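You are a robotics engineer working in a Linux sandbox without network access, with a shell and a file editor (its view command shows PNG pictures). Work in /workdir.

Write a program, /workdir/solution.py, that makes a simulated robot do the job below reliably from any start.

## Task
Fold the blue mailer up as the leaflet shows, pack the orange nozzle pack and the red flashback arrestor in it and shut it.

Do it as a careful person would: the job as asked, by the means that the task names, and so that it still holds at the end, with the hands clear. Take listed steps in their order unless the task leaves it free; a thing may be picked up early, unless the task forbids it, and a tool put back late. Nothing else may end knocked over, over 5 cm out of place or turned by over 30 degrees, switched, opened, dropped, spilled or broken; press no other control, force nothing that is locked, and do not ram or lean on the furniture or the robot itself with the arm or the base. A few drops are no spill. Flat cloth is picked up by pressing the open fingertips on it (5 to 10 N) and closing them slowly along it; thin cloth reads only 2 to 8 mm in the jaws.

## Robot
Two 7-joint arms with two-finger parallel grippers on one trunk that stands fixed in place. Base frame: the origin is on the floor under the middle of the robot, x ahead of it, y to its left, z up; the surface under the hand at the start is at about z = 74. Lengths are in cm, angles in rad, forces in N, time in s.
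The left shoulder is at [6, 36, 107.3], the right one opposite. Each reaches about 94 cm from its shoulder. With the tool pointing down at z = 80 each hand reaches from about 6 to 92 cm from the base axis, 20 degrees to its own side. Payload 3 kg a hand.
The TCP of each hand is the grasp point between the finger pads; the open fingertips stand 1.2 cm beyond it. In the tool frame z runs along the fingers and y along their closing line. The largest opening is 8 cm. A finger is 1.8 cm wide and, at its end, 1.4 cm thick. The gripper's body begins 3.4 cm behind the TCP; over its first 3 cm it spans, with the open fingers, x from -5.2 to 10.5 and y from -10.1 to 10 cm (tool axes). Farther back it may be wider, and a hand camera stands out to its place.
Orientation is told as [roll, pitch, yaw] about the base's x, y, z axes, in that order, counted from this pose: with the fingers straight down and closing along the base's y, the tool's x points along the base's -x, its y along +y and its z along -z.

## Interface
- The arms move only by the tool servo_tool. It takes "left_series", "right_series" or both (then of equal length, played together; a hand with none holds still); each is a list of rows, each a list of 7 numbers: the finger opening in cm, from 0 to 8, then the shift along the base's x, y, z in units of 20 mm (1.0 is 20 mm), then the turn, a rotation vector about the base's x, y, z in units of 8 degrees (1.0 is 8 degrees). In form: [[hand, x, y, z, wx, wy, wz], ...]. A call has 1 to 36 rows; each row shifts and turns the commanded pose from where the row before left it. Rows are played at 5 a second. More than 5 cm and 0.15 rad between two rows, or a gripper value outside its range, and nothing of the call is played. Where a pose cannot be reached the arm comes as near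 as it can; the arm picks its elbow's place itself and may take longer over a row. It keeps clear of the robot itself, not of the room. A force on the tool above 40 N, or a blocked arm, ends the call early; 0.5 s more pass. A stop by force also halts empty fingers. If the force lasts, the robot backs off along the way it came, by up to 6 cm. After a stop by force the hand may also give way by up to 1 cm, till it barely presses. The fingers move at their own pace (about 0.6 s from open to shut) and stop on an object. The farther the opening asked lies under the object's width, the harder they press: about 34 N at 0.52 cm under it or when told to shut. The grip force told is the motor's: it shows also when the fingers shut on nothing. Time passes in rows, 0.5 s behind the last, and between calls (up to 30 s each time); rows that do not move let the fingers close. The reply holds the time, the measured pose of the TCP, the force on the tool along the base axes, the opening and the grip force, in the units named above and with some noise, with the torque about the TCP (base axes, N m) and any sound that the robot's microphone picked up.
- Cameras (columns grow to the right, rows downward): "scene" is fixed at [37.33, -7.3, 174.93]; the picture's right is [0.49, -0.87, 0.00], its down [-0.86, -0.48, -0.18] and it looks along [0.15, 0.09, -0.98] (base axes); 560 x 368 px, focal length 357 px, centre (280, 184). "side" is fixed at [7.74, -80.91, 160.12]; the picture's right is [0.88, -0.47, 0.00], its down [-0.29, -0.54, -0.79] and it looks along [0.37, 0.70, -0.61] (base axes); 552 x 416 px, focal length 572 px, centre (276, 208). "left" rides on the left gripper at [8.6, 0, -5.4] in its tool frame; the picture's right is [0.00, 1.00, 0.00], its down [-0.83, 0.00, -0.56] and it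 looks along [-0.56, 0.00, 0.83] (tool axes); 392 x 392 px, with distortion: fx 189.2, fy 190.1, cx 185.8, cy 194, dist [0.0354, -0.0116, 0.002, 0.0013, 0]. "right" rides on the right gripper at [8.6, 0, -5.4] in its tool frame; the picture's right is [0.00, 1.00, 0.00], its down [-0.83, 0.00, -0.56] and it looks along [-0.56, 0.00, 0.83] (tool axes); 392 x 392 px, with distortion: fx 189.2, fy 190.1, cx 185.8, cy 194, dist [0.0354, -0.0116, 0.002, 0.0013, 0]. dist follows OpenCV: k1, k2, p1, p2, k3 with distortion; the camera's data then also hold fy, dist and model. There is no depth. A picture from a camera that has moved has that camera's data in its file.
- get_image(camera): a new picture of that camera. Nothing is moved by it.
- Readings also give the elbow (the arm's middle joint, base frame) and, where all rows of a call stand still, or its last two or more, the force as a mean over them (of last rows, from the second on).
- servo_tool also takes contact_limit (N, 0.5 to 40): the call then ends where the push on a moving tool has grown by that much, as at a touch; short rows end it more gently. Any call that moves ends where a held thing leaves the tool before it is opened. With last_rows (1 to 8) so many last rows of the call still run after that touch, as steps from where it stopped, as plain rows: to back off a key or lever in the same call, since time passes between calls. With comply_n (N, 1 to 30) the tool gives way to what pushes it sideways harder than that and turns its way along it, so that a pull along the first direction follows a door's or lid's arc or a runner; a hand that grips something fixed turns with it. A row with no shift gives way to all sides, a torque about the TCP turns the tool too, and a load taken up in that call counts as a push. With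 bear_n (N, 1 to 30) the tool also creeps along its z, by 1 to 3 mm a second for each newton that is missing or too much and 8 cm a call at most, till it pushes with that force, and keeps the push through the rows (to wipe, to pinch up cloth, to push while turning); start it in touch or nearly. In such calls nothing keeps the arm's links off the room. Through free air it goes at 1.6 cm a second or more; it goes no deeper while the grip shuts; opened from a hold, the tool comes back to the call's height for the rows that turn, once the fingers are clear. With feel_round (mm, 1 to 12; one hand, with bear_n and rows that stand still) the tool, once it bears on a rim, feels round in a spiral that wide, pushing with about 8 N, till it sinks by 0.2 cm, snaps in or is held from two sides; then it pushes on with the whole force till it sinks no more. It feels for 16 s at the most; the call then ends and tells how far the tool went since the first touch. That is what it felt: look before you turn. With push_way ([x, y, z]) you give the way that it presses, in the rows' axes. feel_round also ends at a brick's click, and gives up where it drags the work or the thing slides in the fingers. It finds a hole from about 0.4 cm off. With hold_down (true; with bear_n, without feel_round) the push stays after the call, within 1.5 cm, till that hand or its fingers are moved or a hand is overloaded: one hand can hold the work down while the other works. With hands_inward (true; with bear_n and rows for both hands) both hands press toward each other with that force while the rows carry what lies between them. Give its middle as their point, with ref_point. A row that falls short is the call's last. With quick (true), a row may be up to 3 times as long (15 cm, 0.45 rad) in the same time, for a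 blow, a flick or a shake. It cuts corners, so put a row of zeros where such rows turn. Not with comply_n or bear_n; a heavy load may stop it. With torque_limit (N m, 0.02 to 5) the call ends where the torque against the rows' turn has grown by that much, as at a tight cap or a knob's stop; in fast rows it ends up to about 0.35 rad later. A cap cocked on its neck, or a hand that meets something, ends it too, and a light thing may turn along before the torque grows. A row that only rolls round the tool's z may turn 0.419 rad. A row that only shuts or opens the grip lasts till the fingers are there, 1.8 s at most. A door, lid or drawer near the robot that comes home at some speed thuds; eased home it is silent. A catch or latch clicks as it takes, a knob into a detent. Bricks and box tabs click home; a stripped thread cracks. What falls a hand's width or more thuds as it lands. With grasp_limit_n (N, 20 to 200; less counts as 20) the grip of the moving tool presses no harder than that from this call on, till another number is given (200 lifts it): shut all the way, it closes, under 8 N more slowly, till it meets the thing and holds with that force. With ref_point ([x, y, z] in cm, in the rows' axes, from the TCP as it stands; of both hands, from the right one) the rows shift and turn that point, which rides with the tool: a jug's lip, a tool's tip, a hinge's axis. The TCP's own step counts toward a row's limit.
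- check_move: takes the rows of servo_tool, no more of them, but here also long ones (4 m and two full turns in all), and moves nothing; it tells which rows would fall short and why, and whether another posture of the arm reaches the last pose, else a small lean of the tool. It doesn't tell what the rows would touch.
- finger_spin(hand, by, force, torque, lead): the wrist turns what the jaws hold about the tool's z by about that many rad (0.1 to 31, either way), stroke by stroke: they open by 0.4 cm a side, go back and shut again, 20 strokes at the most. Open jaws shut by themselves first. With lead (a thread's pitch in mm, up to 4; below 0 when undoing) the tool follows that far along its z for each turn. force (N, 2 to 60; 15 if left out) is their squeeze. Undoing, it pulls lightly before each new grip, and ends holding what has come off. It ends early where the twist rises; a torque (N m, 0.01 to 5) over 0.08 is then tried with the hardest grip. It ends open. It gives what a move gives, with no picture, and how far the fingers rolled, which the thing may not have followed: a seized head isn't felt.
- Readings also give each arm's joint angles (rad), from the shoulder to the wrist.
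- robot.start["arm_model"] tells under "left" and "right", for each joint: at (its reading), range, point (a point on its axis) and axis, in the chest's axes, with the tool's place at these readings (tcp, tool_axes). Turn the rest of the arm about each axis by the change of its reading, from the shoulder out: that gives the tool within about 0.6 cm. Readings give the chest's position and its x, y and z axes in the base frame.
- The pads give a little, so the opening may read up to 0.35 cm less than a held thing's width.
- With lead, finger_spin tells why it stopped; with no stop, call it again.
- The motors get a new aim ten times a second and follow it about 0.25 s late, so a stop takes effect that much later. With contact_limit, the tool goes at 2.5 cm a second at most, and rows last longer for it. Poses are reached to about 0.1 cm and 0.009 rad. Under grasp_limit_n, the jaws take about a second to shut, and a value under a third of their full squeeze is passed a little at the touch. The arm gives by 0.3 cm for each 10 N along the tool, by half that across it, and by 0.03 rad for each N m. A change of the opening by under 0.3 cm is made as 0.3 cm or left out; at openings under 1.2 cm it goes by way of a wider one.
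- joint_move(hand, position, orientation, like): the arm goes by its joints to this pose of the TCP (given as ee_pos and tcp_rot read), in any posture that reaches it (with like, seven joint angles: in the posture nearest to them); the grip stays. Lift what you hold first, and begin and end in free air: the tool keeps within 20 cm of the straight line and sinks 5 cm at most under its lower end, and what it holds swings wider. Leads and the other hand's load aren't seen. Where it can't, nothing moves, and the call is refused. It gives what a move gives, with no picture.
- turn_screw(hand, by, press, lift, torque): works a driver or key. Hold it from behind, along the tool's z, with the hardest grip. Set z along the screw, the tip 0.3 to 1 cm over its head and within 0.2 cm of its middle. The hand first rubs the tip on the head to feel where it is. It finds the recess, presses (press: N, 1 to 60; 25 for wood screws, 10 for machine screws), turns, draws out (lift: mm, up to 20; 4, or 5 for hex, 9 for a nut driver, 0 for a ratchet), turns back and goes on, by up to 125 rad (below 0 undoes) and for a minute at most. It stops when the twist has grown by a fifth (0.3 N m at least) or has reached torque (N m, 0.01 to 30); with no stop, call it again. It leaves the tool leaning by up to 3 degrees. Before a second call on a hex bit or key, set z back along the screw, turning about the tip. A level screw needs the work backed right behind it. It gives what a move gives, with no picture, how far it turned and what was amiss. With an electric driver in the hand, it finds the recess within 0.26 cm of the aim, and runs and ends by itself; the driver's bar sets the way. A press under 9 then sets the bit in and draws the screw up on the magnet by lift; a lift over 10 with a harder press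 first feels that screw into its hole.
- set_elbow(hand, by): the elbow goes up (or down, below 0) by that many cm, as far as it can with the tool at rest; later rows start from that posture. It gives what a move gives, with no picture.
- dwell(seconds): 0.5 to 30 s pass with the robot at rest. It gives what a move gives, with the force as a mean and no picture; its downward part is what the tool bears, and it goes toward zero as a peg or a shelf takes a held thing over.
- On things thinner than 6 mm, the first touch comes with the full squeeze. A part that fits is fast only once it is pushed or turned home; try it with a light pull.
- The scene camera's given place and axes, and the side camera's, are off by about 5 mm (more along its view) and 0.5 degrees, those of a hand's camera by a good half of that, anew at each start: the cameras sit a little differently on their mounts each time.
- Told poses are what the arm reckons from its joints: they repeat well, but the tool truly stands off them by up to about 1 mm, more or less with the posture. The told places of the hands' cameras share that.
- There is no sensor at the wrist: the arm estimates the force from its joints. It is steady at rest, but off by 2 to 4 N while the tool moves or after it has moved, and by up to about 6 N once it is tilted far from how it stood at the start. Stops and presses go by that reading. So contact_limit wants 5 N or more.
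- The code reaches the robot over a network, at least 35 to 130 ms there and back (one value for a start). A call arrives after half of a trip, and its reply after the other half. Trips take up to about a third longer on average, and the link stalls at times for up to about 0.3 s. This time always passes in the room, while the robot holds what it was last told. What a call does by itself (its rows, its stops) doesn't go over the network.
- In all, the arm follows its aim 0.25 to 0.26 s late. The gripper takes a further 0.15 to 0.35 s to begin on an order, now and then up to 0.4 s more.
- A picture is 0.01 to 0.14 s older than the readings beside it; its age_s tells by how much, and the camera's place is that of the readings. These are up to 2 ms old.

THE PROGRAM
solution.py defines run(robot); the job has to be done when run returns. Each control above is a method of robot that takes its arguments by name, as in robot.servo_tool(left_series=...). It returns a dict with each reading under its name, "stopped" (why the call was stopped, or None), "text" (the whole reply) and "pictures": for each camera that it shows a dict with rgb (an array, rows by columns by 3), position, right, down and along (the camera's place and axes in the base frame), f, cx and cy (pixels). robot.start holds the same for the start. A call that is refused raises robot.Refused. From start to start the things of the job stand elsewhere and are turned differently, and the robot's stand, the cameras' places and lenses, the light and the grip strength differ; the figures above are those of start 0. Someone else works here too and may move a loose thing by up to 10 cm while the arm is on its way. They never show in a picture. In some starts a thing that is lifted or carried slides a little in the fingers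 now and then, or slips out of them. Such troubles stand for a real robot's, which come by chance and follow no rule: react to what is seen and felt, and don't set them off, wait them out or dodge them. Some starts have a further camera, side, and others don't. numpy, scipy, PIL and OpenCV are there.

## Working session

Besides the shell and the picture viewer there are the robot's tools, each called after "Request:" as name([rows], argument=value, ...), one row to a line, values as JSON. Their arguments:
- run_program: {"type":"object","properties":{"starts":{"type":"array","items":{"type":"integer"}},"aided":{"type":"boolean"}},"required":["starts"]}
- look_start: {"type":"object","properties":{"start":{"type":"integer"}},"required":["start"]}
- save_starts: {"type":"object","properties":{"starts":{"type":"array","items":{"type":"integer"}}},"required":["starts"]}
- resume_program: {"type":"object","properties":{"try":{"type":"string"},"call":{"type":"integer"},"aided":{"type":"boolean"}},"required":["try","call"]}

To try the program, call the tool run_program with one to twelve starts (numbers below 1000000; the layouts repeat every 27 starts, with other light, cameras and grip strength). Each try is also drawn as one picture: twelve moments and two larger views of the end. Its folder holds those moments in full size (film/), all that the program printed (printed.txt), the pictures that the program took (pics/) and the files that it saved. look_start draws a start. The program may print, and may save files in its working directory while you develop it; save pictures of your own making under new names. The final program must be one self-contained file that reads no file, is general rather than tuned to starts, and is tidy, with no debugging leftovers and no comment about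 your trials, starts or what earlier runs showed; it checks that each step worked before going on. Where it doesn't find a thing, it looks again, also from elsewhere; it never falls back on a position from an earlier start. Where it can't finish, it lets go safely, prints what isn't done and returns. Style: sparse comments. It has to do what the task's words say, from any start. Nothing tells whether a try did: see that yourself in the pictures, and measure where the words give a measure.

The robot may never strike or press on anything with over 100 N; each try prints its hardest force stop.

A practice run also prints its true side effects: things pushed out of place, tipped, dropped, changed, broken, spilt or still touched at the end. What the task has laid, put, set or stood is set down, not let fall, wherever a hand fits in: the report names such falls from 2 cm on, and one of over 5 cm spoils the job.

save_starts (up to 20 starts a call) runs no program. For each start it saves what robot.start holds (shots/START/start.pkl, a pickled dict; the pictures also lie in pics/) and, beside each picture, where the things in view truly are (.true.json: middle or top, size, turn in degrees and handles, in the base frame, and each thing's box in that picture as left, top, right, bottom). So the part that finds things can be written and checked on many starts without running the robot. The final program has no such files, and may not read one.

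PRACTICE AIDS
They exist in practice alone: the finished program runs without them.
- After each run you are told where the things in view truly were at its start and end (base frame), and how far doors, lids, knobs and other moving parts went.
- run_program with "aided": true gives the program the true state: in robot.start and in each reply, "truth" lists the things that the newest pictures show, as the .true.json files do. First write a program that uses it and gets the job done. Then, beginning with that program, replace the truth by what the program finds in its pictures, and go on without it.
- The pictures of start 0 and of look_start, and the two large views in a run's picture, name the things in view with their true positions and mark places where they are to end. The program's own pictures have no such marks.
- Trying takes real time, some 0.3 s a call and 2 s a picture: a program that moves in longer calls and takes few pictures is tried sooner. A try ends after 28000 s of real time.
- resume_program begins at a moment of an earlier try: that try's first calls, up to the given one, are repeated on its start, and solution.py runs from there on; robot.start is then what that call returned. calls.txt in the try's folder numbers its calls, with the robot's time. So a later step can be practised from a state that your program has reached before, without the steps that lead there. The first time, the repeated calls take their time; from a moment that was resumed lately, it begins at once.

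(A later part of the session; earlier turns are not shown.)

```bash
cd /workdir; wc -l dev/rig.py dev/see.py dev/job.py; cat dev/job.py
```

```text
  169 dev/rig.py
  309 dev/see.py
  709 dev/job.py
 1187 total


Step = namedtuple('Step', 'what act done outcomes leeway', defaults=[1.0])

# The mailer's x, y and yaw at which both hands reach all of it best, and how far from them they still do.
BEST, LEEWAY = vec(53.3, 4.5, 0), vec(6.5, 9.5, 6)


class Job:
    """Folds, packs and shuts the mailer. A side s names a hand as well; angles are in degrees from flat."""

    def __init__(self, robot):
        self.rig = Rig(robot)
        self.mounts = {s: np.zeros(6) for s in SIDES}
        self.state = dict.fromkeys(POSE + list(PANELS)[1:], 0.0)
        self.loose, self.views, self.locked = [], [], set()

    def plan(self):
        state = self.state
        raised = {'back': 90, 'lid': 57, 'front': 30, ('back ear', LEFT): -41, ('back ear', RIGHT): -41}
        plan = [Step('lift the lid off the table', self.prime_back_wall, lambda: self.lid_slope() > 11, [{'back': 15, 'lid': 15}]),
                Step('fold the back wall up', self.back_wall, lambda: state['back'] > 80 and state['front'] > 18,
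                     [raised, {**raised, 'front': 0}, {'back': 40, 'lid': 45}]),
                Step('fold the front wall up', self.front_wall, lambda: state['front'] > 75, [{'front': 83}])]
        for s in SIDES:
            plan.append(Step(f'fold the {HAND[s]} ears in', partial(self.ears, s), lambda s=s: not self.open_ears(s),
                             [{('front ear', s): 95, ('back ear', s): 95}]))
        for s in SIDES:
            rolled = [{('outer', s): o, ('top', s): t, ('inner', s): i} for o, t, i in ((90, 70, 108), (43, 54, 62), (45, 60, 2), (40, 10, 6))]
            plan.append(Step(f'fold and lock the {HAND[s]} side', partial(self.side, s), lambda s=s: s in self.locked, rolled))
        for item in ITEMS:
            plan.append(Step(f'pack the {item.name}', partial(self.pack, item), lambda item=item: self.packed(item), []))
        return plan + [
            Step('fold the wings and the tuck flap', self.flaps, lambda: state['tuck'] > 28 and min(state['wing', s] for s in SIDES) > 88,
                 [{'lid': 91, 'tuck': 60, ('wing', LEFT): 103, ('wing', RIGHT): 103}, {'tuck': 60},
                  {'tuck': 60, ('wing', LEFT): 103}, {'tuck': 60, ('wing', LEFT): 103, ('wing', RIGHT): 55}], 0.75),
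            Step('lower the lid', self.lower_lid, lambda: state['lid'] > 122, [{'lid': 131}]),
            Step('shut the lid', self.shut, lambda: state['lid'] > 168, [{'lid': 180, 'tuck': 89}, {'lid': 143}])]

    def achieve(self, step, tries=6):
        self.loose += dict.fromkeys(name for outcome in step.outcomes for name in outcome if name not in self.loose)
        for attempt in range(tries):
            try:
                self.square_up(0.6 if attempt > 1 else step.leeway)
                self.park()
                self.make_room()
                step.act()
            except Trouble:
                self.retreat()
            self.look(step.outcomes)
            if step.done():
                return
        raise Trouble(f'could not {step.what}')

    # Looking

    def park(self, *sides):
        """Takes the hands up beside the mailer, with the elbows turned out."""
        rig = self.rig
        places = {s: (vec(58, self.near_best(1)[1] + 22 * s, 101), upright(s, 10, -15)) for s in sides or SIDES}
        rig.move({s: (*rig.local(place), 8) for s, place in places.items()}, step=4)
        for s, place in places.items():
            rig.settle(s, *place, [0.3 * s, 0.5, -0.3 * s, 2.0, 0, 1.0, 0])

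    def view(self, s):
        return View(s, self.rig.robot.get_image(camera=HAND[s])['pictures'][HAND[s]], self.mounts[s])

    def near_best(self, share):
        """The x, y and yaw nearest to the mailer's within this share of the leeway."""
        return np.clip([self.state[k] for k in POSE], BEST - share * LEEWAY, BEST + share * LEEWAY)

    def views_from(self, vantage):
        middle = vec(*self.near_best(0.9)[:2], TABLE)
        poses = {s: [(vec(-6.4, 20 * s, 29), upright(s, 25)),
                     (vec(6, 24 * s, 27), sideways(-s, -5)),
                     (vec(2, 24 * s, 30), upright(s, 10, -15))][vantage] for s in SIDES}
        self.rig.move({s: (*self.rig.local((middle + p, R)), 8) for s, (p, R) in poses.items()}, step=4, rest=1)
        return [self.view(s) for s in SIDES]

    def adopt(self, state):
        self.state.update(state)
        self.rig.origin, self.rig.axes = vec(state['x'], state['y'], TABLE), turn('z', state['yaw'])

    def survey(self):
        """Finds the flat blank, and fits the mounts of the hands' cameras to it."""
        ahead = [{**self.state, 'x': 52, 'y': y} for y in (-15, 15)]
        self.views = [View(s, self.rig.robot.start['pictures'][HAND[s]], self.mounts[s]) for s in SIDES]
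        for _ in range(3):
            state, share = locate(self.views, ahead, [])
            if share > 0.3:
                self.adopt(state)
            self.views = self.views_from(0) + self.views_from(1)
            mounts = {s: np.zeros(6) for s in SIDES}
            state, share = refine(self.views, locate(self.views, [self.state], [])[0], POSE, mounts)
            if share > 0.75:
                self.mounts = mounts
                self.adopt(state)
                return
            self.views = self.views_from(2)
        raise Trouble('could not find the flat mailer')

    def look(self, outcomes):
        """Fits the mailer to new pictures; `outcomes` are the changes that the last step may have made."""
        changes = [{name: a for name, a in outcome.items() if name in self.loose} for outcome in outcomes]
        guesses = [{**self.state, **change} for change in changes if change] + [dict(self.state)]
        self.views = []
        for vantage, needed in ((0, 0.6), (2, 0.5), (1, 0.35)):
            self.views += self.views_from(vantage)
            state, share = locate(self.views, guesses, self.loose)
            if share > needed:
                self.adopt(state)
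                return
        raise Trouble('could not make out the mailer')

    def has_moved(self, s):
        """Whether the camera of hand s sees the mailer elsewhere; if so, that place is taken over."""
        state, share = locate([self.view(s)], [self.state], [])
        moved = share > 0.4 and np.hypot(state['x'] - self.state['x'], state['y'] - self.state['y']) > 0.8
        if moved:
            self.adopt(state)
        return moved

    def spot(self, item, views):
        """The item's x, y and direction in the mailer's frame, or None."""
        found = [sighting for view in views for sighting in view.sightings(item)]
        if not found:
            return None
        x, y, direction = min(found, key=lambda sighting: sighting[0])[1]
        p, _ = self.rig.local((vec(x, y, TABLE), np.eye(3)))
        return vec(p[0], p[1], half_turn(direction - self.state['yaw']))

    def find(self, item):
        place = self.spot(item, self.views)
        posts = [(s, x, y * s) for s in (item.side, -item.side) for x, y in ((0, 33), (-8, 22), (8, 42))]
        while place is None:
            if not posts:
                raise Trouble(f'could not find the {item.name}')
            s, x, y = posts.pop(0)
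            self.rig.move({s: (vec(x, y, 26), upright(), 8)}, step=4, rest=1)
            place = self.spot(item, [self.view(s)])
        return place

    # Holding and letting go

    def hold_down(self, s, x, y, R, above=12, check=True):
        """Presses the card on the table with the open fingertips."""
        rig = self.rig
        p = vec(x, y, 0.8) - tip(R, 8, vec(0, 0, -1))
        rig.move({s: [(p + vec(0, 0, above), R, 8), (p,)]}, step=4, rest=1)
        if check and self.has_moved(-s):
            raise Trouble('the mailer has moved')
        rig.trim(s)
        rig.move({s: (p - vec(0, 0, 1.1),)}, step=0.3, rest=1)

    def lift_off(self, s, by=12):
        p = self.rig.target(s)[0]
        self.rig.move({s: [(p + vec(0, 0, 1.5),), (p + vec(0, 0, by),)]}, step=3)

    def draw_back(self, s, by):
        p, R = self.rig.target(s)
        self.rig.move({s: (p - by * R[:, 2],)})

    def grip(self, s, p, R, opening=5):
        """Takes a flap by its faces, coming in along the fingers."""
        rig = self.rig
        before = p - 6 * R[:, 2]
        rig.move({s: [(before + vec(0, 3 * s, 4), R, opening), (before,)]}, step=4, rest=1)
        rig.trim(s)
        rig.move({s: (p,)}, step=1.5)
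        self.pinch(s)

    def pinch(self, s):
        self.rig.jaws(s, 0, rest=4)
        self.check_pinch(s)

    def check_pinch(self, s):
        if not 0.15 < self.rig.width(s) < 0.8:
            raise Trouble('the fingers have no flat hold on the card')

    def pinch_front(self, s):
        """Holds the mailer by the top of its front wall."""
        rig = self.rig
        R, p = sideways(s, 44), vec(-HALF_X - 0.15, 5.3 * s, 6.1)
        rig.move({s: [(p + vec(-0.5, 5 * s, 12), R, 4.5), (p + vec(-0.5, 0, 3),)]}, step=4, rest=1)
        if self.has_moved(-s):
            raise Trouble('the mailer has moved')
        rig.trim(s)
        rig.move({s: [(p + vec(-0.5, 0, 0),), (p, None, 2.5)]}, step=0.8)
        self.pinch(s)

    def free_front(self, s):
        self.rig.jaws(s, 3, rest=4)
        self.lift_off(s)

    def square_up(self, share):
        """Drags the mailer back, if it has got to where the hands would not reach all of it."""
        rig, state = self.rig, self.state
        if state['lid'] > 75 or (self.near_best(share) == [state[k] for k in POSE]).all():
            return
        s = RIGHT if state['yaw'] + state['y'] > BEST[1] else LEFT
        self.park()
        if state['front'] > 70:
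            self.pinch_front(s)
        else:
            self.hold_down(s, 0.8, 11 * s, upright(back=-5))
        held = rig.target(s)
        self.adopt(dict(zip(POSE, self.near_best(0.5)), yaw=0.0))
        rig.move({s: held}, step=0.7, swing=2, rest=1)
        (self.free_front if state['front'] > 70 else self.lift_off)(s)
        self.look([])

    def retreat(self):
        """Lets go of everything and clears the hands."""
        rig = self.rig
        if rig.carrier:
            self.put_back(rig.carrier)
        for s in sorted(SIDES, key=rig.width):
            with suppress(Trouble):
                rig.jaws(s, min(rig.width(s) + 2, 8), rest=4, grasp_limit_n=200)
            with suppress(Trouble):
                self.draw_back(s, 7)
                self.lift_off(s, max(2, 18 - rig.pose(s)[0][2]))

    # Back and front walls

    def prime_back_wall(self):
        """Lifts the lid by the rear edge of its left wing, so that a finger fits under it."""
        rig = self.rig
        self.hold_down(RIGHT, -4.2, 0, upright(back=22))
        R = turn('z', 25) @ sideways(LEFT, 35)
        corner = tip(R, 0, vec(-0.95, -0.3, -1))

        def at(a, push=None, lift=0.07):
            r = 17.0 - (push or np.interp(a, (0, 10, 30, 66), (0.8, 0.9, 1.6, 1.8)))
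            return vec(HALF_X + r * cos(a), 10.4, lift + (r + PIVOT) * sin(a)) - corner, R, 0

        first = max(self.lid_slope() - 2, 0)
        rig.move({LEFT: [(at(first, -1, 14)[0] + vec(-4, 6, 0), R, 0), at(first, -1, 3)]}, step=4)
        for height, step in ((0.6, 1), (0.25, 0.08), (0.09, 0.08)):
            rig.move({LEFT: at(first, -0.7, height)}, step=step, rest=1)
            rig.trim(LEFT)
        rig.move({LEFT: at(first, lift=0.02)}, step=0.2)
        rig.move({LEFT: [at(a) for a in steps(first + 2, 66, 4)]}, step=1.2)
        rig.move({LEFT: [at(a) for a in steps(62, 38, 4)] + [at(34, -1.2), (at(34, -1.5)[0] + vec(0, 9, 3),)]}, step=1.5)
        self.lift_off(RIGHT)

    def lid_slope(self):
        return (self.state['back'] + 2 * self.state['lid']) / 3

    @staticmethod
    def on_wing(wall, lid, tilt=0.0, taut=0.0):
        """Left hand on the lid's wing, for these angles of the back wall to the floor, and of lid and floor to the table."""
        p = vec(-HALF_X, 12.6, PIVOT) + 2 * HALF_X * rise(tilt) + (WALL + taut) * rise(wall + tilt) + 7.3 * rise(lid)
        return p, turn('y', 90 - lid) @ sideways(LEFT, 55)

    def scoop_lid(self):
        """Slides a finger under the left wing, raises the lid with it and shuts the fingers on the wing."""
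        rig = self.rig
        R = turn('y', 20) @ sideways(LEFT, 50)

        def at(a):
            opening = np.interp(a, (20, 68), (8, 1.5))
            return self.on_wing(a - 3, a + 3)[0] + vec(0, np.interp(a, (26, 60), (1.7, 0)), 0) - rise(-20) * opening / 2, R, opening

        first = max(self.lid_slope() - 10, 9)
        p, _, opening = at(first)
        rig.move({LEFT: [(p + vec(0, 6.5, 5.5), R, opening), (p + vec(0, 3.5, 0),)]}, rest=1)
        rig.trim(LEFT)
        rig.move({LEFT: (p,)}, step=0.5)
        rig.move({LEFT: [at(a) for a in steps(first, 68, 6)]}, step=0.8)
        self.pinch(LEFT)

    def back_wall(self):
        """Overbends the back wall by the lid; then tilts the floor up from the held front wall, which starts that crease."""
        rig, state = self.rig, self.state
        self.hold_down(RIGHT, -4.2, 0, upright(back=22))
        if state['back'] < 60:
            self.scoop_lid()
        else:
            self.grip(LEFT, *self.on_wing(state['back'], state['lid']))
        # Drawn taut, the lid can bend back against the wall, whichever way it was bent before.
        rig.move({LEFT: [self.on_wing(a, np.interp(a, (65, 90, 125), (71, 78, 95)), taut=np.interp(a, (65, 75, 100, 125), (0, 1.3, 1.3, 0)))
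                         for a in steps(max(65, state['back']), 135, 5)]}, step=1)
        self.check_pinch(LEFT)
        rig.move({LEFT: self.on_wing(163, 95)}, step=0.3, rest=1, contact_limit=17)
        rig.wait(8)
        rig.move({LEFT: [self.on_wing(a, np.interp(a, (83, 163), (60, 95))) for a in steps(149, 83, 6)]}, step=1.2)
        if state['front'] < 18:
            self.lift_off(RIGHT, 2)
            self.hold_down(RIGHT, -8.6, -2, upright(back=22), above=1.5, check=False)

            def tilt(a, b, **options):
                rig.move({LEFT: [self.on_wing(83, min(60 + t, 80), t) for t in steps(a, b, 5)]}, **options)

            tilt(0, 62, step=1.5, rest=3)
            rig.wait(4)
            tilt(62, 32, step=1.5)
            self.lift_off(RIGHT, 4)
            tilt(32, 0, step=1)
        self.lift_off(RIGHT, 8)
        rig.jaws(LEFT, 3)
        self.draw_back(LEFT, 7)

    def front_wall(self):
        rig = self.rig
        self.hold_down(LEFT, 0.8, 11, upright(back=-5))
        R = turn('y', -25) @ sideways(RIGHT, 44)

        def at(a, r=5.0):
            return vec(-HALF_X, -5.5, PIVOT) + r * rise(180 - a) - 0.15 * rise(90 - a) - tip(R, 0, vec(1, 0, -0.6)), R, 0

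        p = at(13, 7)[0]
        rig.move({RIGHT: [(p + vec(1, 0, 11), R, 0), (p + vec(0, 0, 4),), (p,)]}, step=3, rest=1)
        rig.trim(RIGHT)
        rig.move({RIGHT: [at(a, np.interp(a, (16, 30, 60), (5.6, 5.4, 5.0))) for a in steps(16, 70, 8)]}, step=0.5)
        rig.move({RIGHT: [at(a) for a in steps(78, 134, 8)]}, step=1)
< truncated lines 322-385 >
... hand tips the mailer, so that a finger fits under side s; that finger raises it and starts to curl it."""
        rig = self.rig
        held, edge = rig.target(-s), vec(0, -s * HALF_Y, 0)

        def tipped(a):
            return edge + turn('x', s * a) @ (held[0] - edge), turn('x', s * a) @ held[1]

        def under(outer, curl=None):
            point = self.on_side(outer, curl or 0.4 * outer - 3, np.interp(outer, (8, 40), (5.5, 3)))
            return self.finger_at(s, point, 33, -1.43)

        p, R, _ = self.finger_at(s, (24.3, 4.0), 30, -1.43)
        rig.move({s: [(p + vec(0, 0, 12), R, 0), (p + vec(0, 0, 1),), (p,)]}, step=4)
        rig.trim(s)
        rig.move({-s: tipped(12)}, swing=2, rest=1)
        rig.move({s: (p - vec(0, 2.8 * s, 0),)}, step=0.5)
        rig.move({s: [under(a) for a in (21, 24, 27, 30)], -s: [tipped(a) for a in (9, 6, 3, 0)]}, step=0.5)
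        rig.move({s: [under(a) for a in steps(36, 48, 6)]}, step=0.6)
        rig.move({s: [under(a, np.interp(a, (48, 80, 92), (16, 20, 50))) for a in steps(54, 92, 6)]}, step=0.8)
        rig.jaws(s, 7.4, rest=4)

    def raise_curled_side(self, s):
        """Raises a side that has sprung back curled, with the fingers round the curl."""
        rig = self.rig

        def round_it(outer):
            point = vec(HALF_Y, 0, PIVOT) + 4.5 * rise(outer) + 0.15 * rise(outer - 90)
            opening = np.interp(outer, (60, 92), (7.5, 6))
            return self.finger_at(s, point[::2], np.interp(outer, (50, 92), (45, 33)), opening / 2, opening)

        first = np.clip(self.state['outer', s] - 14, 28, 70)
        p, R, opening = round_it(first)
        rig.move({s: [(p + vec(0, 7 * s, 10), R, opening), (p - 6 * R[:, 2],)]}, step=4, rest=1)
        rig.trim(s)
        rig.move({s: [round_it(a) for a in steps(first, 92, 6)]}, step=0.7)

    def lock_side(self, s):
        """Pinches the double wall and presses it down till both tabs click into their slots."""
        rig = self.rig
        astride = partial(self.astride, s)
        rig.move({s: [astride(3.6, 5), astride(2.8), astride(2.3)]}, step=0.3, rest=1)
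        # The tabs drag on the floor; rocking the pinch lifts them along.
        rig.move({s: [astride(1.95, 4), astride(1.6, 8), astride(1.25, 12)]}, step=0.3, swing=2, rest=2)
        rig.jaws(s, 0)
        for _ in range(3):
            with suppress(Trouble):
                rig.move({s: astride(1)[:2]}, swing=2, rest=2)
            if rig.width(s) < 1.1:
                break
            rig.move({s: astride(1.25, 12)[:2]}, swing=2, rest=2)
        for _ in range(4):
            rig.move({s: (astride(1)[0], upright(), 1.5)}, swing=2, rest=4, grasp_limit_n=200)
            if rig.clicks < 2:
                rig.move({s: (astride(1, z=1.73)[0],)}, step=0.3, rest=2)
                rig.jaws(s, 0, rest=6, grasp_limit_n=20)
                rig.jaws(s, 1.5, rest=4, grasp_limit_n=200)
            rig.move({s: (astride(1, z=1.3)[0],)}, step=0.2, rest=2)
            if rig.clicks >= 2:
                fixed = {'front': 90, 'back': 88.5, ('front ear', s): 90, ('back ear', s): 90, ('outer', s): 90, ('top', s): 87, ('inner', s): 93}
                self.state.update(fixed)
                self.loose = [name for name in self.loose if name not in fixed]
                self.locked.add(s)
                rig.clicks = 0
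                break
        rig.move({s: (astride(1)[0], None, 3)}, rest=3)
        self.lift_off(s, 14)

    def side(self, s):
        rig = self.rig
        curled = self.state['top', s] + self.state['inner', s] > 100
        self.pinch_front(-s)
        (self.raise_curled_side if curled else self.raise_side)(s)
        rig.move({s: [self.backed(s, c) for c in steps(100 if curled else 55, 137, 7)]}, step=0.4)
        self.lock_side(s)
        self.free_front(-s)

    # Items

    def packed(self, item):
        place = self.spot(item, self.views)
        return place is not None and abs(place[0]) < 4.5 and abs(place[1]) < 7.5

    def make_room(self):
        """Slides items away that lie where the hands have to work."""
        for item in ITEMS:
            place = self.spot(item, self.views)
            if place is None or not -17 < place[0] < 24 or self.packed(item):
                continue
            x, y, direction = place
            nearest = abs(y) - abs(item.length / 2 * sin(direction)) - abs(item.width / 2 * cos(direction))
            if abs(y) < 24.5 if len(self.locked) == 2 else nearest < 26.5:
                self.slide_away(item, LEFT if y > 0 else RIGHT, place)

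    def close_look(self, item, s, pose):
        self.rig.move({s: pose}, step=4, rest=1)
        self.views = [self.view(s)]
        place = self.spot(item, self.views)
        if place is None:
            raise Trouble(f'lost sight of the {item.name}')
        return place

    def slide_away(self, item, s, place):
        rig = self.rig
        x, y, _ = self.close_look(item, s, (vec(place[0] - 3, place[1], 20), upright(), 8))
        R = sideways(s, 25)
        p = vec(x, y - 0.3 * s, 0) - tip(R, 0, vec(0, 0, -1))
        rig.move({s: [(p + vec(0, 3 * s, 16), R, 0), (p + vec(0, 0, 5),)]}, step=3, rest=1)
        rig.move({s: (p + vec(0, 0, 0.8),)}, step=0.3, contact_limit=6)
        rig.move({s: (rig.target(s)[0] + vec(0, 34 * s - y, 0),)}, step=0.8, bear_n=6)
        rig.trim(s)
        self.lift_off(s)
        self.close_look(item, s, (vec(x - 3, 34 * s, 20), upright(), 8))
        self.park(s)

    def take(self, item):
        """Picks an item up with the nearer hand, and returns that hand."""
        rig = self.rig
        place = self.find(item)
        s = LEFT if place[1] > 0 else RIGHT

        def over(place, height):
            if abs(place[1]) < 23.5:
                raise Trouble(f'the {item.name} lies too near the mailer')
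            return vec(place[0], place[1], height), turn('z', place[2]) @ upright(), 8

        for _ in range(4):
            aim = self.close_look(item, s, over(place, 12))
            place = self.close_look(item, s, over(aim, 5))
            if np.hypot(*(place - aim)[:2]) < 0.8 and abs(half_turn(place[2] - aim[2])) < 8:
                break
        rig.trim(s)
        if rig.move({s: over(aim, 1.6)}, step=1, contact_limit=12):
            raise Trouble(f'the fingers came down on the {item.name}')
        rig.jaws(s, 0, rest=6, grasp_limit_n=30)
        rig.carrier = s
        self.check_hold(item)
        return s

    def check_hold(self, item):
        if not 1.5 < self.rig.width(self.rig.carrier) < item.width + 0.6:
            raise Trouble(f'the {item.name} is not held')

    def set_down(self, s, p):
        rig = self.rig
        rig.trim(s)
        if rig.move({s: (p,)}, step=0.8, rest=1, contact_limit=8) and rig.pose(s)[0][2] > p[2] + 2.5:
            raise Trouble('something is in the way')
        rig.carrier = None
        rig.jaws(s, min(rig.width(s) + 1, 8), rest=4, grasp_limit_n=200)
        self.lift_off(s, 10)

    def put_back(self, s):
        """Sets what the hand still holds down beside the mailer."""
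        rig = self.rig
        with suppress(Trouble):
            if rig.width(s) > 1.5 and rig.pose(s)[0][2] > 2:
                self.lift_off(s, max(2, 12 - rig.pose(s)[0][2]))
                rig.move({s: [(vec(4, 32 * s, 12), upright()), (vec(4, 32 * s, 5),)]}, step=2)
                self.set_down(s, vec(4, 32 * s, 1.6))
        rig.carrier = None

    def pack(self, item):
        rig = self.rig
        inside = [self.spot(other, self.views) for other in ITEMS if self.packed(other)]
        s = self.take(item)
        slot = -int(np.copysign(1, inside[0][1])) if inside else s
        R, spot = upright(slot, -13), vec(0.8, 3.5 * slot, 2.45)
        rig.move({s: [(rig.target(s)[0] + vec(0, 0, 9.4),), (vec(-0.5, 23 * s, 12), upright())]}, step=2)
        for _ in range(3):
            self.check_hold(item)
            rig.move({s: (spot + vec(0, 0, 7.5), R)}, step=2, rest=1)
            if not self.has_moved(-s):
                break
        self.check_hold(item)
        self.set_down(s, spot)

    # Wings and tuck flap

    @staticmethod
    def on_lid(lid, p, R, opening=None):
        """Carries a pose that is given for an upright lid over to a lid at this angle to the table."""
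        Q = turn('y', 90 - lid)
        return LID_HINGE + Q @ (p - LID_HINGE), Q @ R, opening

    def wing_grip(self, s, lid, a=0.0, back=0.0):
        Q = turn('z', s * a)
        R = Q @ sideways(-s, -60)
        return self.on_lid(lid, vec(HALF_X, s * LID_Y, 13.0) + Q @ vec(0, 3.9 * s, 0) - back * R[:, 2], R)[:2]

    def tuck_grip(self, s, lid, a=0.0, back=0.0):
        Q = turn('y', -a)
        R = Q @ sideways(s, 62)
        return self.on_lid(lid, LID_HINGE + vec(0, 6.2 * s, LID) + Q @ vec(0, 0, 4.2) - back * R[:, 2], R)[:2]

    def wing_sweep(self, s, lid, a):
        """One fingertip behind the wing at its angle a; from 90 on, the other backs the lid."""
        r = np.interp(a, (20, 90, 130), (4.4, 3.8, 3.0))
        pad = -r * sin(a) + 0.15 * cos(a) + 1.43 * np.interp(a, (80, 110), (1, 0))
        opening = np.interp(a, (50, 80), (0, 1)) * max(np.interp(a, (100, 130), (1.3, 0.15)) - pad, 0)
        p = vec(HALF_X + pad + opening / 2, s * (LID_Y + r * cos(a) + 0.15 * sin(a) + 1.36), 13.6)
        return self.on_lid(lid, p, sideways(-s, -80), opening)

    def fold_tuck(self, s, lid):
        rig = self.rig
        at, first = partial(self.tuck_grip, s, lid), self.state['tuck']
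        self.grip(s, *at(first), 4)
        rig.move({s: [at(a) for a in steps(first, 108, 6)]}, step=1.2, rest=1)
        rig.wait(3)
        rig.move({s: [at(a) for a in steps(108, 60, 7)]})
        rig.jaws(s, 3)
        rig.move({s: [at(60, 6), at(20, 10)]})

    def twist_wing(self, s, lid):
        """Twists the gripped wing to start its crease, and lets it go."""
        rig = self.rig
        rig.move({s: [self.wing_grip(s, lid, a) for a in steps(0, 84, 6)]}, step=1.2, rest=1)
        rig.wait(3)
        rig.move({s: [self.wing_grip(s, lid, a) for a in steps(84, 45, 7)]})
        rig.jaws(s, 3)
        self.draw_back(s, 5.5)

    def squeeze_wing(self, s, lid):
        """Sweeps the wing over and squeezes it flat on the lid, and keeps that hold."""
        rig = self.rig
        p, R, _ = self.wing_sweep(s, lid, 15)
        rig.move({s: [(p + vec(-1, 5 * s, 0), R, 0), (p + vec(0, 3 * s, 0),), (p,)]}, rest=1)
        rig.trim(s)
        rig.move({s: [self.wing_sweep(s, lid, a) for a in (*steps(15, 80, 10), 80, 80, *steps(80, 160, 10))]}, step=0.6, rest=2)
        rig.move({s: (self.wing_sweep(s, lid, 172)[0], None, 0)}, rest=4)
        if not 0.45 < rig.width(s) < 1.2:
            raise Trouble('the wing is not folded')

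    def free_wing(self, s, lid):
        p, R, _ = self.wing_sweep(s, 90, 172)
        path = [(vec(HALF_X + 0.15 - 0.44 * g, p[1], p[2]), R, g) for g in steps(1.4, 7.4, 0.6)]
        path.append((path[-1][0] + vec(0, 7 * s, 0), R))
        self.rig.move({s: [self.on_lid(lid, *pose) for pose in path]}, step=1)

    def flaps(self):
        """One hand holds the lid by a wing while the other folds; then both bend the lid forward, so that it stands upright."""
        rig, lid = self.rig, self.state['lid']
        flat = [s for s in SIDES if self.state['wing', s] < 25]
        if RIGHT in flat:
            self.grip(RIGHT, *self.wing_grip(RIGHT, lid), 5)
        else:
            self.pinch_front(RIGHT)
        if self.state['tuck'] < 28:
            self.fold_tuck(LEFT, lid)
        if LEFT in flat:
            self.grip(LEFT, *self.wing_grip(LEFT, lid), 4)
            self.twist_wing(LEFT, lid)
        self.squeeze_wing(LEFT, lid)
        if RIGHT in flat:
            self.twist_wing(RIGHT, lid)
        else:
            self.free_front(RIGHT)
            self.park(RIGHT)
        self.squeeze_wing(RIGHT, lid)
        rig.move({s: [self.wing_sweep(s, a, 172)[:2] for a in steps(lid, 116, 6)] for s in SIDES}, step=1, rest=2)
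        rig.wait(3)
        rig.move({s: [self.wing_sweep(s, a, 172)[:2] for a in steps(116, 92, 6)] for s in SIDES}, step=1)
        for s in SIDES:
            self.free_wing(s, 92)

    # Lid

    @staticmethod
    def lid_point(lid, along):
        return LID_HINGE + along * rise(lid) + 0.15 * rise(lid - 90)

    def lower_lid(self):
        """Bends the lid down with a fingertip, so that it stays low enough for one hand to span it and the tuck flap."""
        rig = self.rig
        R = upright(LEFT, 0, -5)

        def at(a):
            return self.lid_point(a, np.interp(a, (90, 150), (10.8, 9))) - R @ vec(0.9, 0, 1.22), R, 0

        first = self.state['lid'] - 19
        p = at(first)[0]
        rig.move({LEFT: [(p + vec(1.5, 6, 10), R, 0), (p + vec(1.5, 0, 5),), (p,)]}, step=3, rest=1)
        rig.trim(LEFT)
        rig.move({LEFT: [at(a) for a in steps(first, 160, 5)]}, step=0.8)
        rig.wait(4)
        rig.move({LEFT: [at(a) for a in steps(160, 110, 6)]}, step=1)
        self.lift_off(LEFT, 8)

    def back_up(self, s):
        """Sets a fingertip behind the back wall, so that the mailer cannot slide away."""
        rig = self.rig
        R = turn('z', -s * 30) @ sideways(s, 65)
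        p = vec(HALF_X + 0.2, 6 * s, 4.8) - tip(R, 0, vec(-1, 0, 0))
        rig.move({s: [(p + vec(1.5, 12 * s, 10), R, 0), (p + vec(1.5, 4 * s, 1),), (p + vec(1, 0, 0),)]}, step=3, rest=1)
        rig.trim(s)
        rig.move({s: (p,)}, step=0.3)

    def shut(self):
        """One finger bears on the lid while the other draws the tuck flap in behind the front wall; then the lid is pressed home."""
        rig = self.rig

        def at(lid, opening=8.0, tilt=None):
            tilt = max(152 - lid, -8) if tilt is None else tilt
            R = turn('y', tilt) @ sideways(LEFT, 15)
            return self.lid_point(lid, 5.8) + vec(0, -3, 0) - rise(-tilt) * opening / 2 - R @ vec(-0.9, 0, 1.22), R, opening

        self.back_up(RIGHT)
        p, R, _ = at(122, 8, 26)
        rig.move({LEFT: [(p - 9 * R[:, 2] + vec(-4, 5, 0), R, 8), (p - 3 * R[:, 2],)]}, step=3, rest=1)
        rig.trim(LEFT)
        rig.move({LEFT: [at(a, 8, 26) for a in steps(122, 145, 4)] + [at(145, 8, a) for a in steps(26, 7, 3)]}, step=0.5)
        rig.move({LEFT: [at(145, g) for g in steps(7.65, 5.55, 0.35)]}, rest=3)
        rig.move({LEFT: [at(a, 5.55) for a in steps(145, 160, 2)]}, rest=1)
        rig.move({LEFT: [at(160, g) for g in steps(5.9, 8, 0.35)]}, rest=2)
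        rig.move({LEFT: [at(a) for a in steps(160, 183, 2)]}, rest=3)
        self.lift_off(LEFT, 8)
        p = rig.target(RIGHT)[0]
        rig.move({RIGHT: [(p + vec(1.5, 0, 0),), (p + vec(1.5, -8, 4),)]})


def run(robot):
    job = Job(robot)
    plan = job.plan()
    try:
        job.survey()
        while plan:
            job.achieve(plan[0])
            plan.pop(0)
    except Trouble as trouble:
        job.retreat()
        print(f'Stopped: {trouble}. Not done: ' + '; '.join(step.what for step in plan) + '.')
```

```bash
cd /workdir; cat dev/rig.py; cat dev/mk.py; cat dev/dbg.py; cat dev/x3.py
```

```text
import re
from collections import namedtuple
from contextlib import suppress
from functools import partial

import numpy as np
import cv2
from scipy.ndimage import map_coordinates
from scipy.spatial.transform import Rotation

DEG = np.pi / 180
TABLE = 74.0
LEFT, RIGHT = 1, -1
SIDES = (LEFT, RIGHT)
HAND = {LEFT: 'left', RIGHT: 'right'}
DOWN = np.diag([-1.0, 1.0, -1.0])


class Trouble(Exception):
    pass


def vec(*a):
    return np.array(a, float)


def turn(axis, deg):
    return Rotation.from_rotvec(np.eye(3)['xyz'.index(axis)] * deg * DEG).as_matrix()


def cos(deg):
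    return np.cos(deg * DEG)


def sin(deg):
    return np.sin(deg * DEG)


def rise(deg):
    """Unit vector that rises by this angle from the x axis."""
    return vec(cos(deg), 0, sin(deg))


def half_turn(deg):
    return (deg + 90) % 180 - 90


def steps(a, b, size):
    return np.linspace(a, b, int(np.ceil(abs(b - a) / size - 1e-6)) + 1)


def upright(s=0, out=0.0, back=0.0):
    """Jaws along y, camera toward the robot; leaning out to side s and back to the robot."""
    return turn('x', -s * out) @ turn('y', -back) @ DOWN


def sideways(s, out):
    """Jaws along x, camera on top; leaning out to side s."""
    return turn('x', -s * out) @ turn('z', 90 * s) @ DOWN


def tip(R, opening, way):
    """Offset from the TCP of the fingertip corner (or edge) that leads along `way`."""
    pts = np.array([[x, y, 1.22] for x in (-0.9, 0.9) for y in (-opening / 2 - 1.43, opening / 2 + 1.43)]) @ R.T
    lead = pts @ way
    return pts[lead > lead.max() - 0.01].mean(0)


class Rig:
    """Moves the hands through (position, rotation, opening) waypoints given in the mailer's frame."""

    def __init__(self, robot):
        self.robot = robot
        self.reading = robot.start
        self.origin, self.axes = vec(50, 0, TABLE), np.eye(3)
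        self.aim = {s: self.measured(s) for s in SIDES}
        self.opening = {s: float(np.clip(self.width(s), 0, 8)) for s in SIDES}
        self.carrier = None
        self.clicks = 0

    def call(self, control, **arguments):
        try:
            self.reading = getattr(self.robot, control)(**arguments)
        except self.robot.Refused as refusal:
            raise Trouble(str(refusal)) from refusal
        self.clicks += sum(heard.count('click') for heard in re.findall(r'heard:.*', self.reading['text']))

    def measured(self, s):
        r, h = self.reading, HAND[s]
        return vec(*r[h + '_ee_pos']), Rotation.from_euler('xyz', r[h + '_tcp_rot']).as_matrix() @ DOWN

    def local(self, pose):
        return self.axes.T @ (pose[0] - self.origin), self.axes.T @ pose[1]

    def pose(self, s):
        return self.local(self.measured(s))

    def target(self, s):
        return self.local(self.aim[s])

    def width(self, s):
        return self.reading[HAND[s] + '_grip_width']

    def trim(self, *sides):
        """Counts further moves from where the hands truly are, which cancels their standing error."""
        self.aim.update({s: self.measured(s) for s in sides})

    def settle(self, s, p, R, posture):
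        """Brings the arm to the posture nearest to `posture` that gives this pose in the base frame."""
        with suppress(Trouble):
            self.call('joint_move', hand=HAND[s], position=p.tolist(), like=posture,
                      orientation=Rotation.from_matrix(R @ DOWN).as_euler('xyz').tolist())
            self.trim(s)

    def wait(self, seconds):
        self.call('dwell', seconds=seconds)

    def jaws(self, s, opening, rest=3, **options):
        self.move({s: (None, None, opening)}, rest=rest, **options)

    def move(self, paths, step=2.5, swing=7.0, rest=0, tries=4, **options):
        """Plays the hands' paths together; `step` (cm) and `swing` (degrees) limit each row. Tells whether a touch ended it."""
        paths = {s: p if isinstance(p, list) else [p] for s, p in paths.items()}
        now = {s: (*self.aim[s], self.opening[s]) for s in paths}
        rows, reached = {s: [] for s in paths}, {s: [] for s in paths}
        for i in range(max(map(len, paths.values()))):
            legs = {}
            for s, path in paths.items():
                p, R, g = (*path[min(i, len(path) - 1)], None, None)[:3]
                p = now[s][0] if p is None else self.origin + self.axes @ p
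                R = now[s][1] if R is None else self.axes @ R
                legs[s] = (p - now[s][0], Rotation.from_matrix(R @ now[s][1].T).as_rotvec(), now[s][2] if g is None else g)
            n = max(max(np.linalg.norm(d) / step, np.linalg.norm(w) / DEG / swing) for d, w, _ in legs.values())
            n = max(1, int(np.ceil(n - 1e-6)))
            for s, (d, w, g) in legs.items():
                for _ in range(n):
                    now[s] = (now[s][0] + d / n, Rotation.from_rotvec(w / n).as_matrix() @ now[s][1], float(g))
                    rows[s].append([float(x) for x in (g, *(d / n / 2), *(w / n / DEG / 8))])
                    reached[s].append(now[s])
        for s in paths:
            rows[s] += [[now[s][2]] + [0.0] * 6] * rest
            reached[s] += [now[s]] * rest
        total = len(rows[s])
        for a in range(0, total, 36):
            self.call('servo_tool', **{HAND[s] + '_series': rows[s][a:a + 36] for s in paths}, **options)
            for s in paths:
                *self.aim[s], self.opening[s] = reached[s][min(a + 36, total) - 1]
            why = self.reading['stopped']
            if 'out of reach' in self.reading['text']:
                self.trim(*paths)
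                raise Trouble('a pose was out of reach')
            if not why:
                continue
            # A stop drops both hands' aims, so the hand that stood still has to take up its press again.
            still = {s: self.target(s) for s in SIDES if s not in paths}
            self.trim(*SIDES)
            if still and tries:
                self.move(still, step=0.3, rest=1, tries=0)
            if 'contact_limit' in options and 'passed its limit' not in why:
                return True
            row = re.search(r'row (\d+)', why)
            jolted = any(HAND[s] + ' hand' in why for s in still)
            brushed = 'left the tool' in why and not self.carrier
            if not (tries and row and (jolted or brushed)):
                raise Trouble(why)
            left_over = {s: [(*self.local(w[:2]), w[2]) for w in reached[s][a + max(int(row[1]) - 2, 0):]] for s in paths}
            return self.move(left_over, step, swing, 0, tries - 1, **options)
        return False

"""mk.py [final] [from=RUN:STEP] [stop=N] [x=file] : builds solution.py"""
import sys,glob,pickle
a=dict(x.split('=') if '=' in x else (x,1) for x in sys.argv[1:])
src=''.join(open(f'/workdir/dev/{f}.py').read() for f in ('rig','see','job'))
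if 'final' not in a:
    res=None
    if 'from' in a:
        run,step=a['from'].split(':'); d=sorted(glob.glob(f'/workdir/runs/{run}*'))[-1]
        res=[s for s in pickle.load(open(d+'/states.pkl','rb')) if s['step']==int(step)][0]; print(d,'call',res['call'])
    src+=open('/workdir/dev/dbg.py').read()+('hook=None\n')+(open(f"/workdir/dev/{a['x']}.py").read() if 'x' in a else '')
    src+=f"\ndef run(robot):\n    debug(robot,{res!r},{a.get('stop')},hook)\n"
open('/workdir/solution.py','w').write(src); compile(src,'solution.py','exec')


import pickle, sys, time, copy
np.set_printoptions(precision=2, suppress=True, linewidth=200)
def note(*a):
    with open('marks.txt','a') as f: print(*a,file=f)
NAME={'front':'front wall','back':'back wall','lid':'lid','tuck':'tuck flap'}
SHORT={'x':'x','y':'y','yaw':'yaw','front':'F','back':'B','lid':'Lid','tuck':'T'}
for s_ in SIDES:
    for k_,(v_,w_) in {'front ear':('front ear','Fe'),'back ear':('back ear','Be'),'outer':('outer wall','O'),'top':('wall top','T'),'inner':('inner wall','I'),'wing':('lid wing','W')}.items():
        NAME[k_,s_]=HAND[s_]+' '+v_; SHORT[k_,s_]=HAND[s_][0]+w_
SH={'blue mailer '+v:SHORT[k] for k,v in NAME.items()}
TN={'nozzle pack':'orange nozzle pack','flashback arrestor':'red flashback arrestor'}
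def caller():
    f=sys._getframe(1); names=[]
    while f:
        if isinstance(f.f_locals.get('self'),Job) and f.f_code.co_name not in('achieve',) and f.f_code.co_filename==Job.plan.__code__.co_filename and f.f_lineno<DBG_LINE: names.append((f.f_code.co_name,f.f_lineno))
        f=f.f_back
    return '%s:%d'%names[0] if names else '-'
DBG_LINE=note.__code__.co_firstlineno
class Spy:
    def __init__(s,robot):
        s.r=robot; s.start=robot.start; s.Refused=robot.Refused; s.log=[]; s.tr={}; s.cur={}; s.n=0; s.shown={}; s.w=''; s.O0=None; s.job=None; s.it={}; s.last=robot.start; s.see(robot.start,'start','')
    def ang(s): return {SH[k]:s.tr[k]['now'] for k in SH if k in s.tr}
    def see(s,r,tag,name):
        s.cur={t['name']:t for t in r.get('truth',[])}; s.tr.update(s.cur); m=s.tr.get('blue mailer'); o=''
        if 'left_ee_pos' in r and name!='get_image':
            s.last=r
            ex=[l for l in r.get('text','').split('\n') if l and not l.startswith(('left_','right_','clock','chest','left joints','right joints','stops so far'))]
            if ex and s.n: o+=' NOTE '+' '.join(ex)[:130]
            s.log.append(dict(tag=tag,n=s.n,t=r['clock'],q={h:np.array(r[h+'_joint angles']) for h in('left','right')},pose={h:(np.array(r[h+'_ee_pos']),Rotation.from_euler('xyz',r[h+'_tcp_rot']).as_matrix()@DOWN) for h in('left','right')},g={h:r[h+'_grip_width'] for h in('left','right')},F={h:r[h+'_wrist_force'] for h in('left','right')},floor=m and (turn('z',m['yaw']+90),np.array(m['centre'])),ang=s.ang(),O0=s.O0 or (m and m['centre']),truth=s.cur))
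            if tag.startswith(('lock_side','jaws','pinch','take','squeeze')): o+=' g%.2f/%.2f'%(r['left_grip_width'],r['right_grip_width'])
            for h in ('left','right'):
                F=np.linalg.norm(r[h+'_wrist_force'])
                if F>26: o+=' %sF%.0f'%(h[0],F)
        if m:
            s.O0=s.O0 or m['centre']
            ch={k:a for k,a in s.ang().items() if abs(a-s.shown.get(k,0))>2.5}; s.shown.update(ch)
            o+=''.join(f" {k}={a:.0f}" for k,a in ch.items())
            w=np.array([*m['centre'],m['yaw']*.2])
            if isinstance(s.w,str) or np.abs(w-s.w).max()>.25: s.w=w; o+=' @%.1f,%.1f,%.1f y%.0f'%(*(np.array(m['centre'])-[0,0,74.15]),m['yaw']+90)+(f" t{m['tilt']}" if m['tilt'] else '')
            for n in TN.values():
                if n in s.cur:
                    c=np.array(s.cur[n]['centre'])
                    if np.abs(c-s.it.get(n,0)).max()>.35: s.it[n]=c; o+=' %s%s y%.0f t%s'%(n[:3],c-m['centre'],s.cur[n]['yaw'],s.cur[n]['tilt'])
        if o: note(f'[{s.n}] {tag}{o}')
        return r
    def __getattr__(s,name):
        def f(**k):
            s.n+=1
            try: r=getattr(s.r,name)(**k)
            except s.Refused as e: note(f'[{s.n}] {caller()} REFUSED {str(e)[:150]}'); s.n-=1; raise
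            return s.see(r,caller(),name)
        return f
def true_state(t):
    m=t['blue mailer']; st={k:t.get('blue mailer '+v,{}).get('now',0) for k,v in NAME.items()}
    st['lid']+=st['back']; st.update(x=m['centre'][0],y=m['centre'][1],yaw=m['yaw']+90.); return st
def debug(robot,resume=None,stop=None,hook=None):
    spy=Spy(robot); LOOKS=[]; STATES=[]; G=globals(); locate0=G['locate']; t0=time.time()
    def locate(views,guesses,loose):
        c=time.process_time(); state,share=locate0(views,guesses,loose); tag=caller()
        o=f'   {tag} share {share:.2f} n{len(views)} {time.process_time()-c:.1f}s'
        if 'blue mailer' in spy.tr:
            t=true_state(spy.tr); o+=' '+' '.join(f"{SHORT[k]}{state[k]-t[k]:+.2f}" for k in POSE)+' '+' '.join(f"{SHORT[k]}{state[k]:.0f}({t[k]:.0f})" for k in loose if k in SHORT and (abs(state[k]-t[k])>2.5 or k in('front','back','lid')))
        else: o+=' '+' '.join(f"{SHORT[k]}{state[k]:.1f}" for k in POSE)+' '+' '.join(f"{SHORT[k]}{state[k]:.0f}" for k in loose)
        note(o); LOOKS.append(dict(tag=tag.split(':')[0],n=spy.n,pics=[(v.side,v.told) for v in views],guesses=copy.deepcopy(guesses),loose=list(loose),state=dict(state),share=share,mounts=copy.deepcopy(spy.job.mounts),truth=dict(spy.tr)))
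        return state,share
    G['locate']=locate
    def wrap(name,after):
        f0=getattr(Job,name)
        def f(job,*a,**k):
            r=f0(job,*a,**k); after(job,a,r); return r
        setattr(Job,name,f)
    def seen(job,a,r):
        t=spy.tr.get(TN[a[0].name]); o=''
        if t: o='true %s %.0f'%(job.rig.local((np.array(t['centre']),np.eye(3)))[0][:2],half_turn(t['yaw']-job.state['yaw']))
        note('   close',a[0].name,r,o)
    wrap('close_look',seen)
    wrap('packed',lambda job,a,r: r and note('   packed',a[0].name,job.spot(a[0],job.views)))
    def surveyed(job,a,r):
        note('   survey',{k:np.round(v,2) for k,v in job.mounts.items()},' '.join(f"{k}{job.state[k]-(true_state(spy.tr)[k] if spy.tr else 0):+.2f}" for k in POSE))
    wrap('survey',surveyed)
    init=Trouble.__init__
    Trouble.__init__=lambda e,*a:(init(e,*a),note('TROUBLE',caller(),str(a[0])[:170]))[0]
    job=spy.job=Job(spy); plan=job.plan(); total=len(plan)
    try:
        if resume:
            job.mounts={s:np.array(v) for s,v in resume['mounts'].items()}; job.adopt(resume['state']); job.loose=resume['loose']; job.locked=set(resume['locked']); plan=plan[resume['step']:]
            job.views=[job.view(s) for s in SIDES]
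        else: job.survey()
        if hook: hook(job); plan=job.plan()[total-len(plan):]
        while plan and total-len(plan)!=stop:
            STATES.append(dict(call=spy.n,step=total-len(plan),state={k:float(v) for k,v in job.state.items()},loose=list(job.loose),locked=list(job.locked),mounts={s:v.tolist() for s,v in job.mounts.items()}))
            note('==',total-len(plan),plan[0].what,'call',spy.n,'clock %.0f real %.0f'%(spy.last['clock'],time.time()-t0))
            job.achieve(plan[0]); plan.pop(0)
    except Trouble as trouble:
        job.retreat(); print(f'Stopped: {trouble}. Not done: ' + '; '.join(step.what for step in plan) + '.')
    finally:
        STATES.append(dict(call=spy.n,step=total-len(plan),state={k:float(v) for k,v in job.state.items()},loose=list(job.loose),locked=list(job.locked),mounts={s:v.tolist() for s,v in job.mounts.items()}))
        note('== end call',spy.n,'clock %.0f real %.0f'%(spy.last['clock'],time.time()-t0),' '.join('%s=%.0f'%x for x in spy.ang().items()))
        pickle.dump(LOOKS,open('looks.pkl','wb')); pickle.dump(spy.log,open('log.pkl','wb')); pickle.dump(STATES,open('states.pkl','wb'))
def hook(job):
    rng=np.random.default_rng(int(np.asarray(job.rig.robot.start['pictures']['scene']['rgb']).sum())); pack0=Job.pack; had=set()
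    def pack(self,item):
        if item.name in had: return pack0(self,item)
        had.add(item.name); rig=self.rig; s=self.take(item); y=rng.uniform(6,11); note('DROP',item.name,y*s)
        rig.move({s:[(rig.target(s)[0]+vec(0,0,9.4),),(vec(-0.5,23*s,12),upright())]},step=2)
        f=(23-y)/19.5
        rig.move({s:(vec(-0.5+1.3*f,y*s,12-2*f),upright(s,-13*f))},step=2)
        rig.jaws(s,rig.width(s)+1,rest=4); rig.carrier=None
        raise Trouble('dropped')
    Job.pack=pack
```

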